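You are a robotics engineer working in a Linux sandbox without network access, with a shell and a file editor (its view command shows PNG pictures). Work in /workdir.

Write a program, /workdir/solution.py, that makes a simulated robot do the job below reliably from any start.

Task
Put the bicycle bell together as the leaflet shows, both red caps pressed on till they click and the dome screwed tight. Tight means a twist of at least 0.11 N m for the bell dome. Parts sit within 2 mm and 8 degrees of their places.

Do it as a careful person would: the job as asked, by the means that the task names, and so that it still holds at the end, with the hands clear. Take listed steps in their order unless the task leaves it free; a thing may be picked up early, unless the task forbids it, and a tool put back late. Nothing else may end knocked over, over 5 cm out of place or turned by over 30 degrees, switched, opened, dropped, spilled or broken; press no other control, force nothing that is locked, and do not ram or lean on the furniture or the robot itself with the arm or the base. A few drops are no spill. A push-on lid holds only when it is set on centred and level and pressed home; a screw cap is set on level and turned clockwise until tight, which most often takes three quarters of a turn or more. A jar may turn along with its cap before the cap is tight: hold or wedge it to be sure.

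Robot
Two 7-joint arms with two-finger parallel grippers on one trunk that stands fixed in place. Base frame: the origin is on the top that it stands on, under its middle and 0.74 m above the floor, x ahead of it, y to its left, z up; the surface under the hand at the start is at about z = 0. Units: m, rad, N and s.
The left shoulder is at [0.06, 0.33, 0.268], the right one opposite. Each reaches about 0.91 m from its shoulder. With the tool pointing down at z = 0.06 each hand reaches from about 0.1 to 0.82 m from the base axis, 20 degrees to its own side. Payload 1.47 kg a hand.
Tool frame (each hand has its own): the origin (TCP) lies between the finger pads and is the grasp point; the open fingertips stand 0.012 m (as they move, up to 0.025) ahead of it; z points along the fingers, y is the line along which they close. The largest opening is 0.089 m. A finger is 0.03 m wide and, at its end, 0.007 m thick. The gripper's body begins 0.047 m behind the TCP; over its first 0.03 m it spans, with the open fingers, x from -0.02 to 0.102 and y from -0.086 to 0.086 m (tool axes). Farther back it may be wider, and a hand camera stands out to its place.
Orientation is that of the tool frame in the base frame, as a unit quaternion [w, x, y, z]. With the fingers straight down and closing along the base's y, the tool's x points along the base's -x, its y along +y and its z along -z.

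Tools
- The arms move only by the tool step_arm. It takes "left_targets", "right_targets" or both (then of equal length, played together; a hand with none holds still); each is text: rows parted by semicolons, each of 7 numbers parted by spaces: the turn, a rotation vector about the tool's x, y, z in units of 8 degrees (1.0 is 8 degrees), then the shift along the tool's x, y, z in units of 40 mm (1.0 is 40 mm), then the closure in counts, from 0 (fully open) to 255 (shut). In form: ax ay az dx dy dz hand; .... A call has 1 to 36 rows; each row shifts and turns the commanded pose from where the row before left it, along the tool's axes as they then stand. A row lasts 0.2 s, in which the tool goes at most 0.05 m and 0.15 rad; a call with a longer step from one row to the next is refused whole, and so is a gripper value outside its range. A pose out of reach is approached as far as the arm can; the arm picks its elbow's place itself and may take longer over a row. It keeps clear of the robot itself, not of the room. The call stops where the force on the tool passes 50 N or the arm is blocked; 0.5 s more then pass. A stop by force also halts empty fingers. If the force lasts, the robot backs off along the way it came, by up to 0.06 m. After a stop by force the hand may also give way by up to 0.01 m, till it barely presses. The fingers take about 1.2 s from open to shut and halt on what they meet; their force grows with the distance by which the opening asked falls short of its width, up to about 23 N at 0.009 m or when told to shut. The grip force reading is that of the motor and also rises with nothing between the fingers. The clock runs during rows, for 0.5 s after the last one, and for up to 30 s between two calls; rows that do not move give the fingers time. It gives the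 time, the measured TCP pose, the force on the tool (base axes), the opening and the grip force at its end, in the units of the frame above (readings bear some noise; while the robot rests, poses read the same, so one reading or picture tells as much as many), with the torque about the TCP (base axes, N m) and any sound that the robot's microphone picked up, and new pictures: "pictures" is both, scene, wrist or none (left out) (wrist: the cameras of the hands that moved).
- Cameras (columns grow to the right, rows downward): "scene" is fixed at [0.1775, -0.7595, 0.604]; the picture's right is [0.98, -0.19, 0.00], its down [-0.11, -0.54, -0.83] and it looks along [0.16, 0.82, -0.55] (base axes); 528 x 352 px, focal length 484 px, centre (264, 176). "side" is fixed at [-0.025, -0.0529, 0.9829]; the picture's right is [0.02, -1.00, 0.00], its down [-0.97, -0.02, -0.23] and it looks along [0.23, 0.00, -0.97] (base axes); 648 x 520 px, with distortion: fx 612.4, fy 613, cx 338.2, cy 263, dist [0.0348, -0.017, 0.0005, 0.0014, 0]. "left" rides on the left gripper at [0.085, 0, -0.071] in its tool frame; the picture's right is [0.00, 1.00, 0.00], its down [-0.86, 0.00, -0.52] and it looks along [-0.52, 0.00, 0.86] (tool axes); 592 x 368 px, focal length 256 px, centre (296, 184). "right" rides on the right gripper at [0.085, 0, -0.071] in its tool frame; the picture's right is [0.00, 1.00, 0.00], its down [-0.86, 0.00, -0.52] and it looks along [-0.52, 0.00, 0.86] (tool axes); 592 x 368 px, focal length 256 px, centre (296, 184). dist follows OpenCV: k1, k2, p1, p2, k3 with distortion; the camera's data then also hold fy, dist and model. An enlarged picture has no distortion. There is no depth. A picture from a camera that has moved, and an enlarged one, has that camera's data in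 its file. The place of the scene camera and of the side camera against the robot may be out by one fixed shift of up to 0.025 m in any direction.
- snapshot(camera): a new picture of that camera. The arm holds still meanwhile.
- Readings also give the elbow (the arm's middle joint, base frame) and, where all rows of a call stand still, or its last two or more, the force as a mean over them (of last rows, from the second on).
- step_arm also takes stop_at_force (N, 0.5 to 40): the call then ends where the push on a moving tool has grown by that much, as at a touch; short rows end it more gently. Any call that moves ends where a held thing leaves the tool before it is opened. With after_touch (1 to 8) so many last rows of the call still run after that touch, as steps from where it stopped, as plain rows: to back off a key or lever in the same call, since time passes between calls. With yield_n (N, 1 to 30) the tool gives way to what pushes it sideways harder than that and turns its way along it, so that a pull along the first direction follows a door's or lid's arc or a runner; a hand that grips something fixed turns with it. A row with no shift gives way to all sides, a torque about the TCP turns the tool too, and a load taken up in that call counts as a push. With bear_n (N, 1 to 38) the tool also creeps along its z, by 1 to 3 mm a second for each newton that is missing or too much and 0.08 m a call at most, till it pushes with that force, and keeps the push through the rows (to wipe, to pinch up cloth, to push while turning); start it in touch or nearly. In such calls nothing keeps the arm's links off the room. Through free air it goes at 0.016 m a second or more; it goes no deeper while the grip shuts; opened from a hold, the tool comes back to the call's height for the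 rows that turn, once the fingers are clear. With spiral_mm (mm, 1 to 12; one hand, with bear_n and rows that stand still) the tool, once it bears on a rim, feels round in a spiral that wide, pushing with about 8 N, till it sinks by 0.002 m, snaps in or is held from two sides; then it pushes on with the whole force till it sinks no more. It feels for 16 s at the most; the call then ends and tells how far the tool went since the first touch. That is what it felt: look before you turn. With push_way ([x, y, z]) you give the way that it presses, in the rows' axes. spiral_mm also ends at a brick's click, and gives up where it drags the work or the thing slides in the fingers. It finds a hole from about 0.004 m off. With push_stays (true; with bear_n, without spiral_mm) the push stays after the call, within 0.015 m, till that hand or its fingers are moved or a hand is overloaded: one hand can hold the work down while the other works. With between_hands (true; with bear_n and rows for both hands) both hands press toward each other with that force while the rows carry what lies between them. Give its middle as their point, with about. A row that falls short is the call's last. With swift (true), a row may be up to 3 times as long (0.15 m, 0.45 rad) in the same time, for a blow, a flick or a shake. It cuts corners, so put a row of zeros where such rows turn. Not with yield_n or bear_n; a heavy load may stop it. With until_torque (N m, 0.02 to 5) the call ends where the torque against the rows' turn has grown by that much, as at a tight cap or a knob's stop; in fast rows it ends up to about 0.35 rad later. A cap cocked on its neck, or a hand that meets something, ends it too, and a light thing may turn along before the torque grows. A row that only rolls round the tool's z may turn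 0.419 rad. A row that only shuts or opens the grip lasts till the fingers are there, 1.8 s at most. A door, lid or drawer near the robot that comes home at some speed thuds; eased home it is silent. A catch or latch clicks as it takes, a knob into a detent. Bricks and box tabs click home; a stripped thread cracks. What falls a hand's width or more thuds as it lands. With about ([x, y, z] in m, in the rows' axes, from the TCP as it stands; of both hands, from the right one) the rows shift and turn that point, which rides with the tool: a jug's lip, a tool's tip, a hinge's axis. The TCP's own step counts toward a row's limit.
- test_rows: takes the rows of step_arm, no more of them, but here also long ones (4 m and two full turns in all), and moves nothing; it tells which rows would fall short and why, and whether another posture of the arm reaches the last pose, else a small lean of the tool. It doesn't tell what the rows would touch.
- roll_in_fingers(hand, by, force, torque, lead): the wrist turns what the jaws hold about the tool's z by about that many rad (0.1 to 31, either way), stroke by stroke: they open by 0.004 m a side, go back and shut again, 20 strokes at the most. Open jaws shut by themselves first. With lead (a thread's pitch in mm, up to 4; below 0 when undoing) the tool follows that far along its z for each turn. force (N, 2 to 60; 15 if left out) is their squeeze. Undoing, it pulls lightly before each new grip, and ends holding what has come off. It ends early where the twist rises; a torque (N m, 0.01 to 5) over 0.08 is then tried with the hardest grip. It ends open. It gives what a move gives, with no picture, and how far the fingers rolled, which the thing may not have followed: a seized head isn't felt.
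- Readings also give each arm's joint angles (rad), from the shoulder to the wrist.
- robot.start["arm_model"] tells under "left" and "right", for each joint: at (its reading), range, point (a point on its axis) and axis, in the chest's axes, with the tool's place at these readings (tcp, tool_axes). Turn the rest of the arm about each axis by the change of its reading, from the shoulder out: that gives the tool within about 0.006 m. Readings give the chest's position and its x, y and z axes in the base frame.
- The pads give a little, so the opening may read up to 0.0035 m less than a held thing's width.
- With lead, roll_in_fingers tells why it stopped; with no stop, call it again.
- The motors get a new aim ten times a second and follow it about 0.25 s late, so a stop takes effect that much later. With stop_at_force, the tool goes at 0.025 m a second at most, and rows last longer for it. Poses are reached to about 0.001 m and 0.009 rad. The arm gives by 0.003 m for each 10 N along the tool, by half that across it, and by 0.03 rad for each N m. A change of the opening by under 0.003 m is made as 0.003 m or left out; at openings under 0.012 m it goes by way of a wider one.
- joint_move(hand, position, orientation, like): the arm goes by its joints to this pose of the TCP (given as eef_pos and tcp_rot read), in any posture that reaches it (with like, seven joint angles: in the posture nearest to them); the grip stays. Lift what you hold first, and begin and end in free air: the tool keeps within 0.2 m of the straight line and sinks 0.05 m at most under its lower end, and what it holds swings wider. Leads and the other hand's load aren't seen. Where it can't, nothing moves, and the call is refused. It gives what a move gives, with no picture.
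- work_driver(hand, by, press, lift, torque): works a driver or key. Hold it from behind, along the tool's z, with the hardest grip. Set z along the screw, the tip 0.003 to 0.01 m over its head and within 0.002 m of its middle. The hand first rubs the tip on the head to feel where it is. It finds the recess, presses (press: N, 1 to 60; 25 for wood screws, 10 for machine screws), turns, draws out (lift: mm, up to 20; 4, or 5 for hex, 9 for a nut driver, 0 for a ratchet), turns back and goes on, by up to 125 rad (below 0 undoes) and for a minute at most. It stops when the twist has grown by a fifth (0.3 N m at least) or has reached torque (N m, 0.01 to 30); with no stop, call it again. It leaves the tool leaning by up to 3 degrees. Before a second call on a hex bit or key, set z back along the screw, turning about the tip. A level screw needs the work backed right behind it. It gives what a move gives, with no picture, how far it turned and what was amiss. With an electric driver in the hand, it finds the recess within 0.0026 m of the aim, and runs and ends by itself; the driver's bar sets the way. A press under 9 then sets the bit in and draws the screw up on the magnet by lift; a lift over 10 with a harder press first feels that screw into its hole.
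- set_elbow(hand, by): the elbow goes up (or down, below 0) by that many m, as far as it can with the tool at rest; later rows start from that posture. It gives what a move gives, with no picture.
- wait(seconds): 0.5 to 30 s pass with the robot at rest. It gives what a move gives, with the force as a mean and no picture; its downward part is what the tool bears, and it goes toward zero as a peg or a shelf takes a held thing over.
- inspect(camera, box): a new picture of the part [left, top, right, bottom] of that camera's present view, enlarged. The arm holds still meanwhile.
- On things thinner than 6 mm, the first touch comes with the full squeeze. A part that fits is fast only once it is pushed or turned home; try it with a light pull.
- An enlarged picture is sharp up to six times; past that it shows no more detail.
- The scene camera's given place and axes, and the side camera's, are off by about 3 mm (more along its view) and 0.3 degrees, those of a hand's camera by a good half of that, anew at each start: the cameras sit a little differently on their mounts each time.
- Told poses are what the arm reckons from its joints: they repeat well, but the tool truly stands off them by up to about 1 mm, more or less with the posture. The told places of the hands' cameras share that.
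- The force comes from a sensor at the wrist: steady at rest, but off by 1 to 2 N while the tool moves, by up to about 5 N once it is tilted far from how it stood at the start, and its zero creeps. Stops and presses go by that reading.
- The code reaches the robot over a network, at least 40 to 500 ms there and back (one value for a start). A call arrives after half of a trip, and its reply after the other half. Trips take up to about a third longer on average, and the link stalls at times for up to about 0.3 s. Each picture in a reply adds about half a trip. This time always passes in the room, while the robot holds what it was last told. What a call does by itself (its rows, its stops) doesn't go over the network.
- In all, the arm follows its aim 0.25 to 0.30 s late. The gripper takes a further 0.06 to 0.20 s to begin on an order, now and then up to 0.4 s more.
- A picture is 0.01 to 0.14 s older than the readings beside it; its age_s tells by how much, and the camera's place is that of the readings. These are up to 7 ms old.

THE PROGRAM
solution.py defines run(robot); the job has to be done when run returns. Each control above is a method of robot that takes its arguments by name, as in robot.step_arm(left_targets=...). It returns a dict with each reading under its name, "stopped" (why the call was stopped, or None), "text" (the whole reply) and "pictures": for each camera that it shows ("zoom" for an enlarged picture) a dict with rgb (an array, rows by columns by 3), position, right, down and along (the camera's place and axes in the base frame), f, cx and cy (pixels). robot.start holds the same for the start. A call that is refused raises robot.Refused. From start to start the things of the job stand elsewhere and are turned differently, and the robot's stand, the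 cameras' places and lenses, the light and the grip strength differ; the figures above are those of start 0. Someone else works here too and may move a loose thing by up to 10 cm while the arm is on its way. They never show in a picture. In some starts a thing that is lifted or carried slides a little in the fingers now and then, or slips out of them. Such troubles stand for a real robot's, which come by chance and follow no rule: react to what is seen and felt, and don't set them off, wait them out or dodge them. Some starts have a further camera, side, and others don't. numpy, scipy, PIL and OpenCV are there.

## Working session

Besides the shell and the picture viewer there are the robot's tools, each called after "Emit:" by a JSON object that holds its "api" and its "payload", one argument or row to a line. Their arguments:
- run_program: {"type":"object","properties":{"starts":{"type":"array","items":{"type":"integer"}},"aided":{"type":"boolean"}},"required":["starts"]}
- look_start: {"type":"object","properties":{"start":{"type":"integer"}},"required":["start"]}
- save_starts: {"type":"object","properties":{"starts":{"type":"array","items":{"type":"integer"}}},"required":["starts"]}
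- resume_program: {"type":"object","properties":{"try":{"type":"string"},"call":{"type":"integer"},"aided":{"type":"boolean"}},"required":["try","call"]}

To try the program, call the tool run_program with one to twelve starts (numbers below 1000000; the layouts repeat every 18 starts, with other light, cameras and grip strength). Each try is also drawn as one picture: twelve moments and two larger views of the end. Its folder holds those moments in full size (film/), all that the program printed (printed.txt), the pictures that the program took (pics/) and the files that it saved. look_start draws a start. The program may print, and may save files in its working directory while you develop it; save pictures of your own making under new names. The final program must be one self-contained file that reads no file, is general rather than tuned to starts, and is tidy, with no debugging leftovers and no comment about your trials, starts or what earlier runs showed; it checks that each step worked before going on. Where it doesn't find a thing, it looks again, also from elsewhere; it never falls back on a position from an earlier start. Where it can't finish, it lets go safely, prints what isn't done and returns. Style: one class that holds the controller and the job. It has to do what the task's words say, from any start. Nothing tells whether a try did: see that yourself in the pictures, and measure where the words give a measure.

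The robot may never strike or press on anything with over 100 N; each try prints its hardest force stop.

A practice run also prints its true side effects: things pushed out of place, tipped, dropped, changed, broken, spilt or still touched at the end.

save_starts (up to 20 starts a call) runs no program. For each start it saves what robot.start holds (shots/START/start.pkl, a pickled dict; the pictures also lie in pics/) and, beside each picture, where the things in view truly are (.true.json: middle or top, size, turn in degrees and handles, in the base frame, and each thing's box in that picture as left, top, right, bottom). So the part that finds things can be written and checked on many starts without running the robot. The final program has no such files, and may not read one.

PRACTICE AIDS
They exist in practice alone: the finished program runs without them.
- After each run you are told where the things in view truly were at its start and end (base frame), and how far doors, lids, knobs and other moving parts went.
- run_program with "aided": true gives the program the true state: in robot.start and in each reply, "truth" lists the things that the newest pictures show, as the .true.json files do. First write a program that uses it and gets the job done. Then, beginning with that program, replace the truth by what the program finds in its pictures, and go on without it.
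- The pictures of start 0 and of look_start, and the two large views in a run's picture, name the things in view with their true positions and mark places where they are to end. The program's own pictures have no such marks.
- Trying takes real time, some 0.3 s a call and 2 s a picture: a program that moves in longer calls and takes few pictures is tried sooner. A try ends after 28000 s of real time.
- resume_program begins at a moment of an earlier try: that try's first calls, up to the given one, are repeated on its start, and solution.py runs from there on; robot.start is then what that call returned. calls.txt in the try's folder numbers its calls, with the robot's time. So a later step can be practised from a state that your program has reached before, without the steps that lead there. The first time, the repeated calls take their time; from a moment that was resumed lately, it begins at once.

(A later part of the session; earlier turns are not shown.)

```bash
cd /workdir; wc -l src/*.py; cat dev/mk2.sh; cat src/a_geo.py
```

```text
  242 src/a_geo.py
  150 src/b_vis.py
   75 src/b_wsee.py
   70 src/b_xkin.py
  315 src/c_arm.py
  133 src/d_find.py
  422 src/e_job.py
 1407 total
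#!/bin/bash
cd /workdir; cat src/[a-y]_*.py "$@" > solution.py
"""Puts the bicycle bell together: lever, gear, rotor, two rings, two caps and the dome.

Lengths are in mm and angles in degrees; a pose is a 4 x 4 matrix. Things are found by colour in
the hand cameras' pictures and then measured by fitting the edges of their shapes.
"""
from collections import Counter, namedtuple
from functools import cache
from itertools import product

import cv2
import numpy as np
from scipy.spatial.distance import cdist
from scipy.spatial.transform import Rotation

# ---------------------------------------------------------------------------------- poses


def pose(at=(0, 0, 0), turn=(0, 0, 0)):
    """The pose with this origin and this rotation vector."""
    matrix = np.eye(4)
    matrix[:3, :3] = Rotation.from_rotvec(np.array(turn, float), degrees=True).as_matrix()
    matrix[:3, 3] = at
    return matrix


def shift(x=0.0, y=0.0, z=0.0):
    return pose((x, y, z))


def spin(angle):
    return pose(turn=(0, 0, angle))


def inverse(matrix):
    return np.linalg.inv(matrix)


def carry(matrix, points):
    return np.asarray(points, float) @ matrix[:3, :3].T + matrix[:3, 3]


def turn_of(matrix):
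    return Rotation.from_matrix(matrix[:3, :3]).as_rotvec(degrees=True)


def yaw_of(matrix):
    return np.degrees(np.arctan2(matrix[1, 0], matrix[0, 0]))


def tilt_of(matrix):
    return np.degrees(np.arccos(np.clip(matrix[2, 2], -1, 1)))


def wrap(angle, period=360):
    return (angle + period / 2) % period - period / 2


def unit(vector):
    return vector / np.linalg.norm(vector)


def ways_up(period):
    """Orientations spread evenly over all the ways that a thing with this turn of symmetry can lie."""
    tilts = [pose(turn=np.degrees(np.arccos(height)) * spin(137.5 * index)[:3, 0])
             for index, height in enumerate(np.linspace(1, -1, 130))]
    return [tilt @ spin(angle) for tilt in tilts for angle in range(0, period or 1, 20 if period > 20 else 9)]


def hand_pose(at, facing, pitch=0.0):
    """Fingers down, with the hand's camera on the side that `facing` points to."""
    return pose(at, (0, 0, facing)) @ pose(turn=(180, 0, 0)) @ pose(turn=(0, pitch, 0))


# ---------------------------------------------------------------------------------- shapes
# A shape is a list of pieces. A piece may have "edges" (rows of point and tangent), "planes"
# that bound it and hide what lies behind, and a "cone" or "hull" whose outline depends on the eye.
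# A piece that is "under" the rest shows its edges only from the side and from below.


def line(a, b, pitch=0.8):
    a, b = np.array(a, float), np.array(b, float)
    length = np.linalg.norm(b - a)
    count = max(2, round(length / pitch))
    along = (np.arange(count)[:, None] + 0.5) / count
    return np.hstack([a + along * (b - a), np.tile((b - a) / length, (count, 1))])


def circle(radius, z, at=(0, 0)):
    count = int(np.clip(8 * radius, 12, 100))
    angle = (np.arange(count) + 0.5) * 2 * np.pi / count
    c, s = np.cos(angle), np.sin(angle)
    return np.stack([at[0] + radius * c, at[1] + radius * s, z + 0 * c, -s, c, 0 * c], 1)


def marks(*edges):
    return {"edges": np.vstack(edges)}


def under(piece):
    return {**piece, "under": True}


def rod(radius, z0, z1, show="", at=(0, 0), top=None):
    """An upright cylinder or cone; `show` picks its t(op), b(ottom) and s(ide) edges."""
    top = radius if top is None else top
    taper = (radius - top) / (z1 - z0)
    angle = np.linspace(0, 2 * np.pi, 24, endpoint=False)
    normals = np.stack([np.cos(angle), np.sin(angle), taper + 0 * angle], 1)
    sides = np.column_stack([normals, normals @ [*at, z0] + 0.99 * radius])
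    rims = [circle(r, z, at) for r, z, key in ((top, z1, "t"), (radius, z0, "b")) if key in show]
    piece = {"planes": np.vstack([sides, [0, 0, 1, z1], [0, 0, -1, -z0]])}
    if rims:
        piece["edges"] = np.vstack(rims)
    if "s" in show:
        piece["cone"] = (np.array(at, float), radius, top, z0, z1)
    return piece


def slab(corners, z0, z1, show="", pitch=0.8):
    """An upright prism on a convex, anticlockwise outline."""
    planes, edges = [[0, 0, 1, z1], [0, 0, -1, -z0]], []
    for a, b in zip(corners, [*corners[1:], corners[0]]):
        normal = np.array([b[1] - a[1], a[0] - b[0]]) / np.hypot(b[0] - a[0], b[1] - a[1])
        planes.append([*normal, 0, normal @ a])
        ends = {"t": ((*a, z1), (*b, z1)), "b": ((*a, z0), (*b, z0)), "s": ((*a, z0), (*a, z1))}
        edges += [line(*ends[key], pitch) for key in show]
    return {"planes": np.array(planes), **(marks(*edges) if edges else {})}


def box(x0, x1, y0, y1):
    return [(x0, y0), (x1, y0), (x1, y1), (x0, y1)]


def turned(corners, angle):
    return [tuple(carry(spin(angle), (x, y, 0))[:2]) for x, y in corners]


def cogs(count, root, tip, z):
    """The outline of a gear wheel's teeth."""
    tooth = [(root, -1.03), (tip, -0.58), (tip, 0.58), (root, 1.03), *turned([(root, -1.03)], 360 / count)]
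    teeth = [turned(tooth, angle) for angle in np.arange(count) * 360 / count]
    return marks(*[line((*p, z), (*q, z), 0.9) for corners in teeth for p, q in zip(corners, corners[1:])])


def outline(shape, eye):
    """All edges of a shape as seen from `eye`, both in the shape's own frame."""
    shape = [piece for piece in shape if "under" not in piece or unit(eye)[2] < 0.3]
    edges = [piece["edges"] for piece in shape if "edges" in piece]
    for piece in shape:
        if "cone" in piece:
            at, r0, r1, z0, z1 = piece["cone"]
            x, y, z = eye - [*at, z0]
            spread = np.arccos(np.clip((r0 - (r0 - r1) / (z1 - z0) * z) / np.hypot(x, y), -1, 1))
            for angle in np.arctan2(y, x) + np.array([spread, -spread]):
                way = np.array([np.cos(angle), np.sin(angle)])
                edges.append(line([*(at + r0 * way), z0], [*(at + r1 * way), z1]))
        if "hull" in piece:
            ahead = -unit(eye)
            rays = piece["hull"] - eye
            flat = rays @ np.linalg.svd([ahead])[2][1:].T / (rays @ ahead)[:, None]
            rim = piece["hull"][cv2.convexHull(np.float32(1000 * flat), returnPoints=False)[:, 0]]
            tangents = np.roll(rim, -1, 0) - np.roll(rim, 1, 0)
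            edges.append(np.hstack([rim, tangents / np.linalg.norm(tangents, axis=1)[:, None]]))
    return np.vstack(edges)


def skin(shape):
    """Points all over a shape."""
    return np.vstack([outline(shape, np.array([99.0, 0, 0]))[:, :3], *[piece["hull"] for piece in shape if "hull" in piece]])


def hidden(shape, points, eye):
    """Which points the shape hides from `eye`, all in the shape's own frame."""
    covered = np.zeros(len(points), bool)
    for planes in (piece["planes"] for piece in shape if "planes" in piece):
        rate = (eye - points) @ planes[:, :3].T
        reach = (planes[:, 3] - 0.06 - points @ planes[:, :3].T) / np.where(rate == 0, 1e-9, rate)
        covered |= np.where(rate < 0, reach, 0).max(1) < np.where(rate >= 0, reach, 1).min(1)
    return covered


def tip_reach(width):
    """How far the fingertips stand ahead of the TCP at this opening."""
    return np.sqrt(55 ** 2 - (width / 2 - 9) ** 2) - 30


FINGER_AXES = np.array([[0, 1, 0, 0], [0, 0, 1, 0], [1, 0, 0, 0], [0, 0, 0, 1.0]])


def fingers(width, margin=0.0):
    """Both fingers; FINGER_AXES is this shape's pose in the tool frame."""
    tip, shape = tip_reach(width) + margin, []

    def plate(end, length, half, radius):
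        angles = np.radians([0, 45, 90])
        near = [(end - radius + radius * np.sin(a), radius - half - radius * np.cos(a)) for a in angles]
        return [(end - length, -half), *near, *[(x, -y) for x, y in near[::-1]], (end - length, half)]

    for side in (1, -1):
        face, joint, back, strip = (side * (width / 2 + d) for d in (-margin, 1.9, 7 + margin, 12.5))
        shape += [slab(plate(tip, 38.4, 16 + margin, 2.6), *sorted((joint, back)), "tb", 1.5),
                  slab(plate(tip - 0.5, 36.5, 14.7 + margin, 2.4), *sorted((face, joint)), "b" if side > 0 else "t", 1.5),
                  slab(plate(tip - 8, 42, 7, 6.6), *sorted((back, strip))),
                  slab(box(tip - 70, tip - 44, -16, 16), *sorted((joint, joint + side * 28))),
                  marks(*[line((tip - z, x, a + 0.3 * side), (tip - z, x, b - 0.3 * side), 0.3) for z, x, a, b in
                          ((0.76, 15.24, joint, back), (1.2, 14, face, joint))])]
    return shape


# The stand's origin is the foot of the centre post; the notch for the lever faces its -x.
LEVER_PIN, GEAR_PIN, PEGS = (-20, -2), (0, -14), ((0, 15.5), (0, -15.5))
STAND = [
    rod(28, -1, 0, "b"), marks(circle(28, 4), circle(26.2, 4)),
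    rod(4, 0, 3, "ts"), rod(2.5, 3, 29, "s"), rod(2.5, 29, 30, "t", top=1.6),
    rod(2, 0, 8.2, "s", LEVER_PIN), rod(2, 8.2, 9, "t", LEVER_PIN, 1.2),
    rod(1.55, 0, 8.9, "s", GEAR_PIN), rod(1.55, 8.9, 9.6, "t", GEAR_PIN, 0.77),
    slab(box(-15.8, 15.8, 32.8, 49.6), -63, -7.3, "t", 2), slab(box(-12, 12, -45, 32), -32, -6),
    slab(box(-31.6, 31.6, -61.4, 61.4), -72, -63, "t", 4),
    *[slab([(x + u, y + v) for a in range(0, 360, 60) for u, v in turned([(5.94, 0)], a)], -63, -57.8, "t", 2)
      for x in (-22.9, 22.9) for y in (-52.8, 52.8)]]

# A part's origin is the top of its bore, the dome's the middle of its rim.
LEVER = [rod(4.8, -7, 0, "ts"), marks(circle(2.85, 0)), under(marks(circle(2.85, -7), circle(4.8, -7.1))),
         slab(box(-20.1, -16.5, -7.7, 7.7), -6.2, 6.1, "tbs"), slab(box(-16.5, -4, -3.55, 3.55), -7, -4.7, "tb"),
         slab(turned([(3, -3.1), (18.74, -6.1), (19.3, 0), (18.74, 6.1), (3, 3.1)], -31.35), -7, -4.44, "tb")]
GEAR = [rod(8.6, -5, 0), marks(circle(1.8, 0)),
        *[slab(turned([(8.55, -1.03), (10.3, -0.58), (10.3, 0.58), (8.55, 1.03)], a), -5, 0) for a in range(0, 360, 18)],
        cogs(20, 8.55, 10.3, 0), under(cogs(20, 8.55, 10.3, -5)),
        under(rod(4.3, -9.5, -5, "bs")), under(marks(circle(1.8, -9.5)))]
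ROTOR = [rod(6, -9, 0, "ts"), marks(circle(3.24, 0)), under(marks(circle(2.7, -16))),
         under(rod(4.4, -15.9, -9, "s")), under(cogs(8, 3.5, 5.2, -16)),
         slab(box(-4.95, 4.95, -20.4, 20.4), -8, -5.5, "tb"),
         *[piece for peg in PEGS for piece in (rod(2.5, -5.5, -2.5, "t", peg), rod(1.6, -2.5, 0.9, "s", peg),
                                               rod(1.6, 0.9, 1.5, "t", peg, 1.0))]]
RING = [rod(7, -3, 0, "tbs"), marks(circle(3.83, 0)), under(marks(circle(3.83, -3)))]
CAP = [rod(5, -7, -1, "tbs"), rod(5, -1, 0, "t", top=4), under(marks(circle(1.7, -7)))]
DOME_PROFILE = [(29, 0), (29, 4), (28.8, 8), (28.3, 11), (27.5, 14), (26.4, 16.5), (25, 19), (23.3, 21.2),
                (21.2, 23.2), (18.5, 25), (15, 26.6), (11, 27.8), (6.25, 28.6)]
DOME = [{"hull": np.vstack([circle(r, z)[:, :3] for r, z in DOME_PROFILE])},
        marks(circle(6.25, 30), circle(6.25, 30)), rod(6.25, 28.6, 30, "b"),
        *[rod(r0 - 0.3, z0, z1, top=r1 - 0.3) for (r0, z0), (r1, z1) in zip(DOME_PROFILE[::2], DOME_PROFILE[2::2])]]
```

```bash
cd /workdir; cat src/e_job.py
```

```text
    # ------------------------------------------------------------------------------ picking

    @staticmethod
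    def grips(name, seat):
        """Ways to hold a part that leave the fingers room at its seat, each with a cost."""
        kind = KINDS[name]
        inward = -1 if seat[1, 3] > 0 else 1
        for side in (1, -1):
            lean = -side * inward
            styles = [(7 * lean * (name not in ("rotor", "lever", "dome")), 0)]
            if name != "lever":
                styles += [(11 * sense, pitch * sense) for pitch in (15, 30) for sense in (lean, -lean)[:1 + (name == "dome")]]
            facing = 90 * side + {"gear": 18, "dome": -75}.get(name, 0)
            for offset, pitch in styles:
                tips = hand_pose((-18.3 * (name == "lever"), 0, kind.tips + abs(pitch) / 15), facing, pitch)
                yield abs(pitch) / 8, tips @ shift(offset, 0, -tip_reach(kind.width))

    def work_effort(self, hand, goal, wrist):
        """The effort of working at a pose and above it."""
        return self.effort(hand, goal, wrist) + 0.3 * min(10, self.effort(hand, shift(z=90) @ goal, wrist))

    def postures(self, hand, goal):
        return [(self.work_effort(hand, goal, wrist), wrist) for wrist in WRISTS]

    def pin_of(self, where):
        """The pin of its board on which a part sits, or None if it lies loose."""
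        return next((pin for pin in self.pins if np.hypot(*where[:2, 3] - pin[:2]) < 4 and tilt_of(where) < 10), None)

    def floor(self, name, where):
        """The height that the fingertips must keep above when they take this part."""
        return 0 if self.pin_of(where) else lowest(where, SKINS[name]) + 0.5

    def crowding(self, take, opening, where):
        """The cost of taking a part at this pose for the lack of room round the hand."""
        gap = min(self.clearance(lifted(take, lift), opening, self.pin_of(where)) for lift in (0, 20, 45))
        return max(0, 20 - gap) / 5 + max(0, 3 - gap) if gap >= 1 else np.inf

    def plans(self, name, where, seat):
        """The ways to take a part from `where` straight to its seat."""
        kind, floor, plans = KINDS[name], self.floor(name, where), []
        for awkward, grip in self.grips(name, seat):
            placing = self.known["stand"][0] @ seat @ grip
            at_seat = {(hand, wrist): self.work_effort(hand, placing, wrist) for hand in HANDS for wrist in WRISTS}
            for turn in range(0, 360, kind.period or 24):
                short = max(0, floor - lowest(where @ spin(turn) @ grip, hand_cloud(kind.width)))
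                take = where @ spin(turn) @ shift(z=short) @ grip
                if tilt_of(where) > 60 or short > 3.7 or abs(take[2, 1]) > 0.4:
                    continue
                handicap = awkward + short / 2 + 8 * abs(take[2, 1]) + self.crowding(take, kind.opening, where)
                plans += [Plan(cost + handicap + self.work_effort(hand, take, wrist), hand, wrist, turn,
                               shift(z=short) @ grip, kind.width, kind.opening, None)
                          for (hand, wrist), cost in at_seat.items() if cost < 12 and handicap < np.inf]
        return [plan for plan in plans if plan.cost < 30]

    def holds(self, name, where, facing, lean):
        """The poses, facing and leaning so, in which the fingers can close on a part as it lies,
        each with the width there and a cost for contacts that are askew or near the pads' edges."""
        points = carry(where, SKINS[name])
        low, high = points.min(0), points.max(0)
        corner = 14 * abs(np.sin(np.radians(lean)))
        for offset in range(-28, 29, 4):
            tips = hand_pose((low + high) / 2, facing, lean)
            tips[:3, 3] += offset * spin(facing)[:3, 0]
            tips[2, 3] = max(low[2] + 0.6, high[2] - 22) + corner
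            x, y, z = carry(inverse(tips), points).T
            bite = np.minimum(14.7 - np.abs(x), -0.5 - z)
            if bite.max() < 1:
                continue
            left, right = y[bite > -2.5].min(), y[bite > -2.5].max()
            sides = [(np.abs(y - side) < 0.7) & (bite > 1) for side in (left, right)]
            if all(side.any() for side in sides) and right - left > 3:
                skew = cdist(*(np.column_stack([x, z])[side] for side in sides)).min() / (right - left)
                cost = 20 * skew + max(0, 5 - min(bite[side].max() for side in sides))
                if skew < 0.4:
                    yield cost, tips @ shift(0, (left + right) / 2, -tip_reach(right - left)), round(right - left)

    def releases(self, hand, wrist):
        """For each lean, the easiest pose in which a hand can let go over bare table, and its cost."""
        spots, releases = [], []
        for spot in self.bare[np.argsort(np.linalg.norm(self.bare - self.known["stand"][0][:2, 3], axis=1))]:
            if spot[0] > 200 and len(spots) < 14 and all(np.linalg.norm(spot - other) > 75 for other in spots):
                spots.append(spot)
        for lean in (0, 20, 40, 55, 65, 75):
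            options = []
            for (rank, spot), facing in product(enumerate(spots), range(0, 360, 45)):
                goal = hand_pose((*spot, 20), facing, lean) @ shift(z=-25)
                forearm = carry(goal, [(0, 0, -80), (0, 0, -160), (0, 0, -250)])
                if np.all(cdist(forearm[forearm[:, 2] < 170, :2], self.bare).min(1) < 20) and self.clearance(goal, 30) > 20:
                    options.append((self.work_effort(hand, goal, wrist) + rank / 7, goal))
            releases += sorted(options, key=lambda option: option[0])[:1]
        return [(cost, goal) for cost, goal in releases if cost < 10]

    @staticmethod
    def best_release(name, grip, width, releases):
        """The release that leaves a part in this grip most nearly upright, with the least fall, and its cost."""
        options = [(np.inf, None)]
        for cost, goal in releases:
            part, hand = lowest(goal @ inverse(grip), SKINS[name]), lowest(goal, hand_cloud(width)) - 1.5
            cost += max(15, tilt_of(goal @ inverse(grip))) / 4 + max(0, part - hand) / 5
            options.append((cost, shift(z=-min(part, hand)) @ goal))
        return min(options, key=lambda option: option[0])

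    def relays(self, name, where):
        """The ways to take a part that cannot go straight to its seat and to set it down better."""
        plans, releases = [], cache(self.releases)
        for facing, lean in product(range(0, 360, 12), (-30, -15, 0, 15, 30)):
            effort = cache(lambda hand, wrist: self.work_effort(hand, take, wrist))
            for handicap, take, width in self.holds(name, where, facing, lean):
                grip, opening = inverse(where) @ take, width + 9
                handicap += 8 + self.crowding(take, opening, where)
                for hand, wrist in product(HANDS, WRISTS):
                    if handicap < np.inf and effort(hand, wrist) < 12:
                        cost, goal = self.best_release(name, grip, width, releases(hand, wrist))
                        plans.append(Plan(cost + handicap + effort(hand, wrist), hand, wrist, 0, grip, width, opening, goal))
        return [plan for plan in plans if plan.cost < np.inf]

    @staticmethod
    def style(plan):
        return plan.hand, round(plan.width / 4), round(tilt_of(plan.grip) / 10), plan.release is None

    def measure(self, name, views, guess):
        """A part's pose from two views, and how well they show it."""
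        free = 4 if name == "dome" or self.floor(name, guess) else 0.3
        views = [crisp(view) for view in views] if name == "dome" else views
        return cross_sight(views, KINDS[name].shape, [guess], 8, (5, 5, 2, free, free, 10 if KINDS[name].period else 0.1))

    def check_hold(self):
        """Looks where the held part now sits in the fingers."""
        name, kind = self.held.name, KINDS[self.held.name]
        if self.width() < self.held.plan.width / 2:
            self.held, self.last_seen = None, self.tool()[:3, 3]
            raise Hitch(f"the {name} is not in the fingers")
        if self.held.plan.release is not None:
            return
        view = self.look(carry(self.tool() @ self.held.where, (0, 0, 15 * (name == "dome"))), 2 * kind.patch[1] + 12)
        view = crisp(view) if name == "dome" else view
        guess = view["tool"] @ self.held.where
        turns = (0, -6, 6) if name == "gear" else (0,)
        spare = 4 if kind.period else 0.1
        where, share = max((fit([view], kind.shape, guess @ spin(turn), (0.4, 0.4, 0.4, 2, 2, spare)) for turn in turns),
                           key=lambda result: result[1])
        if share < 0.6 or np.linalg.norm((where - guess)[:3, 3]) > 1:
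            tilts = [guess @ spin(turn) @ pose(turn=guess[:3, :3].T @ view["tool"][:3, 1] * tilt)
                     for turn in turns for tilt in (0, -8, 8, -16, 16)]
            where, share = max((where, share), sight(view, kind.shape, tilts, 8, (3, 3, 3, 5, 5, spare)),
                               key=lambda result: result[1])
        else:
            where = slide(view, where, guess, where[:3, 3] - view["camera"][:3, 3])
        if share < 0.4:
            raise Hitch(f"the {name} does not show in the fingers")
        self.held = self.held._replace(where=inverse(view["tool"]) @ where)

    def approach(self, name, where, seat):
        """Brings an open hand over the part by the easiest plan that the arm can follow."""
        plans = self.plans(name, where, seat)
        if not plans or self.setbacks:
            plans += self.relays(name, where)
        centre = carry(where, (0, 0, 15 * (name == "dome")))
        for _ in range(min(len(plans), 16)):
            plan = min(plans, key=lambda other: other.cost + 0.3 * (other.hand != self.hand)
                       + self.setbacks[other.hand, other.wrist] + self.setbacks[self.style(other)])
            self.use(plan.hand)
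            sights = self.hover(where @ spin(plan.turn) @ plan.grip, plan.wrist, 36,
                                centre, 2 * KINDS[name].patch[1] + 14, plan.opening)
            if sights:
                return plan, *sights
            plans = [other for other in plans if other is not plan]
            self.setbacks[plan.hand, plan.wrist] += 0.7
        raise Hitch(f"no hand can get at the {name}")

    def pick(self, name, seat):
        """Takes a part of this kind, if it can in a grip with which it goes onto the seat."""
        guess = self.known[name].pop(0)
        self.last_seen = guess[:3, 3]
        plan, views, way_back = self.approach(name, guess, seat)
        where, share = self.measure(name, views, guess)
        self.setbacks[self.style(plan)] += 1.5
        if share < 0.5:
            raise Hitch(f"the {name} is no longer where it was")
        if tilt_of(where) < 5:
            where = shift(*where[:3, 3]) @ spin(yaw_of(where))
        where = where @ spin(plan.turn)
        take = where @ plan.grip
        low = lowest(take, hand_cloud(plan.width)) < self.floor(name, where) + 1
        aside = shift(*where[:3, 0] * -1.7 * (name == "lever" and plan.release is None))
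        if not (self.move(aside @ lifted(take, 32 if name == "dome" else 20), pace=10)
                and self.move(aside @ lifted(take, -3 * low), pace=3 - 1.5 * low, rest=low, stop_at_force=5)):
            if np.linalg.norm((self.tool() - aside @ take)[:3, 3]) > 3:
                raise Hitch(f"the fingers cannot get round the {name}")
            self.move(lifted(self.aim[self.hand], 0.6 + tip_reach(plan.width) - tip_reach(plan.opening)))
        self.move(inverse(aside) @ self.aim[self.hand], width=0)
        self.move(rest=4)
        self.held = Held(name, inverse(self.tool()) @ where, plan)
        self.move(lifted(take, 20), pace=3)
        self.check_hold()
        self.move(*way_back[1:], pace=20)

    def set_down(self):
        """Lowers the held part onto bare table, as nearly upright as the hand can turn it, and lets go."""
        name, where, plan = self.held
        goal = plan.release
        if goal is None:
            goal = self.best_release(name, inverse(where), plan.width, self.releases(self.hand, self.wrist()))[1]
        if not (goal is not None and self.swing(goal, self.wrist()) and self.move(shift(z=20) @ goal, pace=20)):
            self.setbacks[self.hand, self.wrist()] += 3
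            raise Hitch(f"the {name} cannot be set down")
        self.move(goal, pace=1.5, rest=2, stop_at_force=4)
        self.last_seen = (self.tool() @ where)[:3, 3]
        self.held = None
        self.move(width=min(OPEN, plan.width + 30))
        self.move(shift(z=60) @ self.aim[self.hand], pace=10)

    # ------------------------------------------------------------------------------ placing

    def hover_any(self, goal, lift, width=None):
        """Hovers over a pose at the bell and returns both views. Only an empty hand may roll its wrist over."""
        stand = self.known["stand"][0]
        options = sorted((cost + (wrist != self.wrist()), wrist) for cost, wrist in self.postures(self.hand, goal))
        for wrist in [self.wrist()] if self.held else [wrist for cost, wrist in options if cost < np.inf]:
            sights = self.hover(goal, wrist, lift, carry(stand, (0, 0, 8)), 80, width)
            if sights:
                return sights[0]
        self.setbacks[self.hand, self.wrist()] += 3
        raise Hitch("the hand cannot get to the bell")

    def locate_stand(self, views):
        """Measures the stand anew, as the working hand sees it in its present posture."""
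        views = [{**view, "screens": view["screens"] + self.assembly()[1:]} for view in views]
        before = self.known["stand"][0]
        stand, share = cross_sight(views, STAND, [before], 5, (3, 3, 3, 0.1, 0.1, 1))
        if share > 0.5:
            stand = slide(views[1], stand, (stand + before) / 2, (0, 0, 1))
            self.known["stand"] = [shift(*stand[:3, 3]) @ spin(yaw_of(stand))]
        return self.known["stand"][0]

    def fitted_turn(self, name, view):
        """How far the lever or the rotor stands turned from its seat."""
        shape, seat = KINDS[name].shape, self.known["stand"][0] @ dict(STEPS)[name]
        view = {**view, "screens": view["screens"] + [pair for pair in self.assembly() if pair[0] is not shape]}
        where, share = sight(view, shape, [seat @ spin(turn) for turn in range(-42, 43, 6)], 1, (0.5, 0.5, 0.5, 2, 2, 5))
        if share < 0.5:
            raise Hitch(f"the {name} does not show on the bell")
        return yaw_of(inverse(seat) @ where)

    def hold_for(self, place):
        """The hand's pose that brings the held part to this place."""
        goal = place @ inverse(self.held.where)
        if self.held.name in ("lever", "rotor"):
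            return goal
        return place @ spin(wrap(yaw_of(self.aim[self.hand]) - yaw_of(goal))) @ inverse(self.held.where)

    def insert(self, place):
        """Lowers the held part onto its pin; where it lands on top of that, it tries again close by."""
        entry = KINDS[self.held.name].entry
        nearby = sorted(product(np.arange(-2, 3) * 0.9, repeat=2), key=lambda xy: np.hypot(xy[0], 1.6 * xy[1]))
        for offset in nearby[:17]:
            goal = shift(*(spin(yaw_of(self.tool()))[:3, :2] @ offset)) @ self.hold_for(place)
            if self.move(shift(z=entry + 3) @ goal, pace=8, stop_at_force=8):
                self.move(shift(z=-0.5) @ goal, pace=1, rest=2, stop_at_force=7)
            self.check_hold()
            if (self.tool() @ self.held.where)[2, 3] - place[2, 3] < min(3.5, 0.7 * entry):
                return
            self.move(shift(z=3) @ self.aim[self.hand])
        raise Hitch(f"the {self.held.name} does not go on")

    def upright_grip(self, name, seat):
        """The upright grip on a fitted part that suits the working hand best."""
        grips = [grip for cost, grip in self.grips(name, seat) if cost == 0]
        return min(grips, key=lambda grip: min(self.postures(self.hand, self.known["stand"][0] @ seat @ grip)))

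    def clicked(self):
        return "snap" in self.sounds or "click" in self.sounds

    def press_cap(self, seat):
        """Presses on top of a cap with shut fingers, keeping them from wandering, until it clicks."""
        push = seat @ shift(z=-KINDS["cap"].tips) @ self.upright_grip("cap", seat)
        for limit in (38, 42, 45):
            if self.clicked():
                return
            views = self.hover_any(self.known["stand"][0] @ push, 25, 0)
            start = self.locate_stand(views) @ spin(self.fitted_turn("rotor", views[0])) @ push
            radial = np.cross(start[:3, 1], (0, 0, 1))
            self.move(shift(z=3) @ start, pace=8, stop_at_force=8)
            self.move(start, pace=1, rest=2)
            while not self.clicked() and self.force()[2] < limit and start[2, 3] - self.aim[self.hand][2, 3] < 22:
                drift = (inverse(start) @ self.tool())[1, 3]
                ease = 0.15 * (self.force() @ radial) * radial - 0.7 * drift * start[:3, 1]
                if not self.move(shift(*ease[:2], -1.5) @ self.aim[self.hand], pace=0.75, rest=2):
                    break
            self.move(start, shift(z=6) @ start, pace=1.5)
        if not self.clicked():
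            raise Hitch("the cap does not click")

    def screw_dome(self, place):
        """Turns the dome down its thread in quarter turns, with the fingers clear of the lever, until tight."""
        kind = KINDS["dome"]
        first = yaw_of(place) + 43 + 180 * (abs(wrap(yaw_of(self.tool()) - yaw_of(place))) > 90)
        centre = (self.tool() @ self.held.where)[:3, 3]
        grip, sweep, idle, snug = shift(*-centre) @ self.aim[self.hand], 45, self.twist(), False

        def hand_at(turn):
            return shift(*centre) @ spin(-turn) @ grip

        for stroke in range(1, 28):
            if not snug:
                snug = not self.move(*map(hand_at, np.arange(7.5, sweep + 1, 7.5)), until_torque=0.07)
            turn = wrap(yaw_of(grip) - yaw_of(self.aim[self.hand]))
            while turn < sweep - 1:
                turn += 1.5
                self.move(hand_at(turn), rest=2)
                if self.twist() - idle >= TIGHT:
                    return
            snug = self.twist() - idle > 0.05
            centre = np.r_[centre[:2] + 0.1 * self.force()[:2], place[2, 3] - min(THREAD, 0.2 * stroke)]
            grip, sweep = hand_pose((0, 0, kind.tips + tip_reach(kind.width)), first), 90
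            self.held = None
            self.move(width=kind.opening - 2)
            self.move(hand_at(0))
            idle = self.twist()
            self.move(width=0)
        raise Hitch("the dome does not get tight")

    def seated(self, name, seat):
        """Whether a part is seen at its seat, from where the hand is or else from a little farther off."""
        kind, place = KINDS[name], self.known["stand"][0] @ seat @ shift(z=-THREAD * (name == "dome"))
        for _ in range(3):
            view = self.look(carry(place, (0, 0, 15 * (name == "dome"))), 2 * kind.patch[1] + 20)
            view = crisp(view) if name == "dome" else {**view, "screens": view["screens"] + self.assembly()[1:]}
            guesses = [place @ spin(turn) for turn in ((0, -6, 6, -12, 12) if kind.period else (0,))]
            where, share = sight(view, kind.shape, guesses, 4, (1, 1, 1, 3, 3, 10 if kind.period else 0.1))
            P("SEATED", name, vec(inverse(place) @ where), round(share, 2))
            if share > 0.55 and np.linalg.norm((where - place)[:3, 3]) < 3:
                return True
            self.move(shift(z=20) @ self.aim[self.hand] @ shift(x=-20), rest=1)
        return False

    def let_go(self, name):
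        """Opens the fingers round a part and draws them up clear of it."""
        self.held = None
        self.move(shift(z=1.0 * (name != "dome")) @ self.aim[self.hand])
        self.move(width=KINDS[name].opening)
        aside = shift(*self.known["stand"][0][:3, 0] * -1.7 * (name == "lever")) @ self.aim[self.hand]
        self.move(aside, aside, shift(z=KINDS[name].entry + 22) @ aside, pace=8, rest=1)

    def place(self, name, seat):
        """Brings the held part onto its seat, fastens it if it is to be fastened, and lets go."""
        views = self.hover_any(self.known["stand"][0] @ seat @ inverse(self.held.where), KINDS[name].entry + 22)
        self.check_hold()
        for view in views:
            view["screens"].append((KINDS[name].shape, view["tool"] @ self.held.where))
        stand = self.locate_stand(views)
        turn = self.fitted_turn("rotor", views[0]) if name in ("ring", "cap") else 0
        self.sounds = ""
        self.insert(stand @ spin(turn) @ seat)
        if name == "dome":
            self.screw_dome(stand @ seat)
        self.let_go(name)
        if not self.seated(name, seat):
            raise Hitch(f"the {name} does not sit on its seat")

    def straighten(self, name, handle, seat):
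        """Turns the lever or the rotor back to its seat by a handle, if later steps have nudged it round."""
        pivot, grip = dict(STEPS)[name], self.upright_grip(handle, seat)
        for _ in range(4):
            views = self.hover_any(self.known["stand"][0] @ seat @ grip, 30, KINDS[handle].opening)
            stand, turn = self.locate_stand(views), self.fitted_turn(name, views[0])
            P("TURN", name, turn)
            if abs(turn) < 3.5:
                return
            way = [stand @ pivot @ spin(angle) @ inverse(pivot) @ seat @ grip for angle in np.linspace(turn, 0, 4)]
            self.move(shift(z=15) @ way[0], pace=10)
            if self.move(way[0], pace=2, stop_at_force=6):
                self.move(width=0)
                self.move(*way[1:], pace=1, rest=2)
            self.let_go(handle)
        raise Hitch(f"the {name} does not stay straight")

    # ------------------------------------------------------------------------------ the whole job

    def fit_part(self, name, seat):
        """One step of the leaflet. A part that is lost or lies awkwardly is looked for and taken anew."""
        needed = [other for other, _ in STEPS[len(self.fitted):]].count(name)
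        self.setbacks.clear()
        self.last_seen = self.known["stand"][0][:3, 3]
        for _ in range(14):
            try:
                if self.held:
                    self.rise(self.aim[self.hand][2, 3] + 35)
                    self.set_down()
                if len(self.known[name]) < needed:
                    self.find(name, self.last_seen)
                self.pick(name, seat)
                if self.held.plan.release is None:
                    self.place(name, seat)
                    self.fitted.append((name, seat))
                    return
                self.set_down()
            except Hitch as hitch:
                print(f"Hitch: {hitch}.")
                P("HITCH", hitch)
                if "to be seen" in str(hitch):
                    break
        raise Hitch(f"the {name} could not be fitted")

    def run(self):
        try:
            for self.hand in ("right", "left"):
                self.rise(400)
                self.park()
                self.table += table_ends(self.look())
            self.survey()
            for name, seat in STEPS:
                if name == "dome":
                    self.straighten("rotor", *self.fitted[-1])
                    self.straighten("lever", *STEPS[0])
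                self.fit_part(name, seat)
                if name == "cap":
                    self.press_cap(seat)
            print("The bell is put together.")
        except Hitch as hitch:
            print(f"Stopped: {hitch}. Not done: {', '.join(name for name, _ in STEPS[len(self.fitted):])}.")
        self.park()
```

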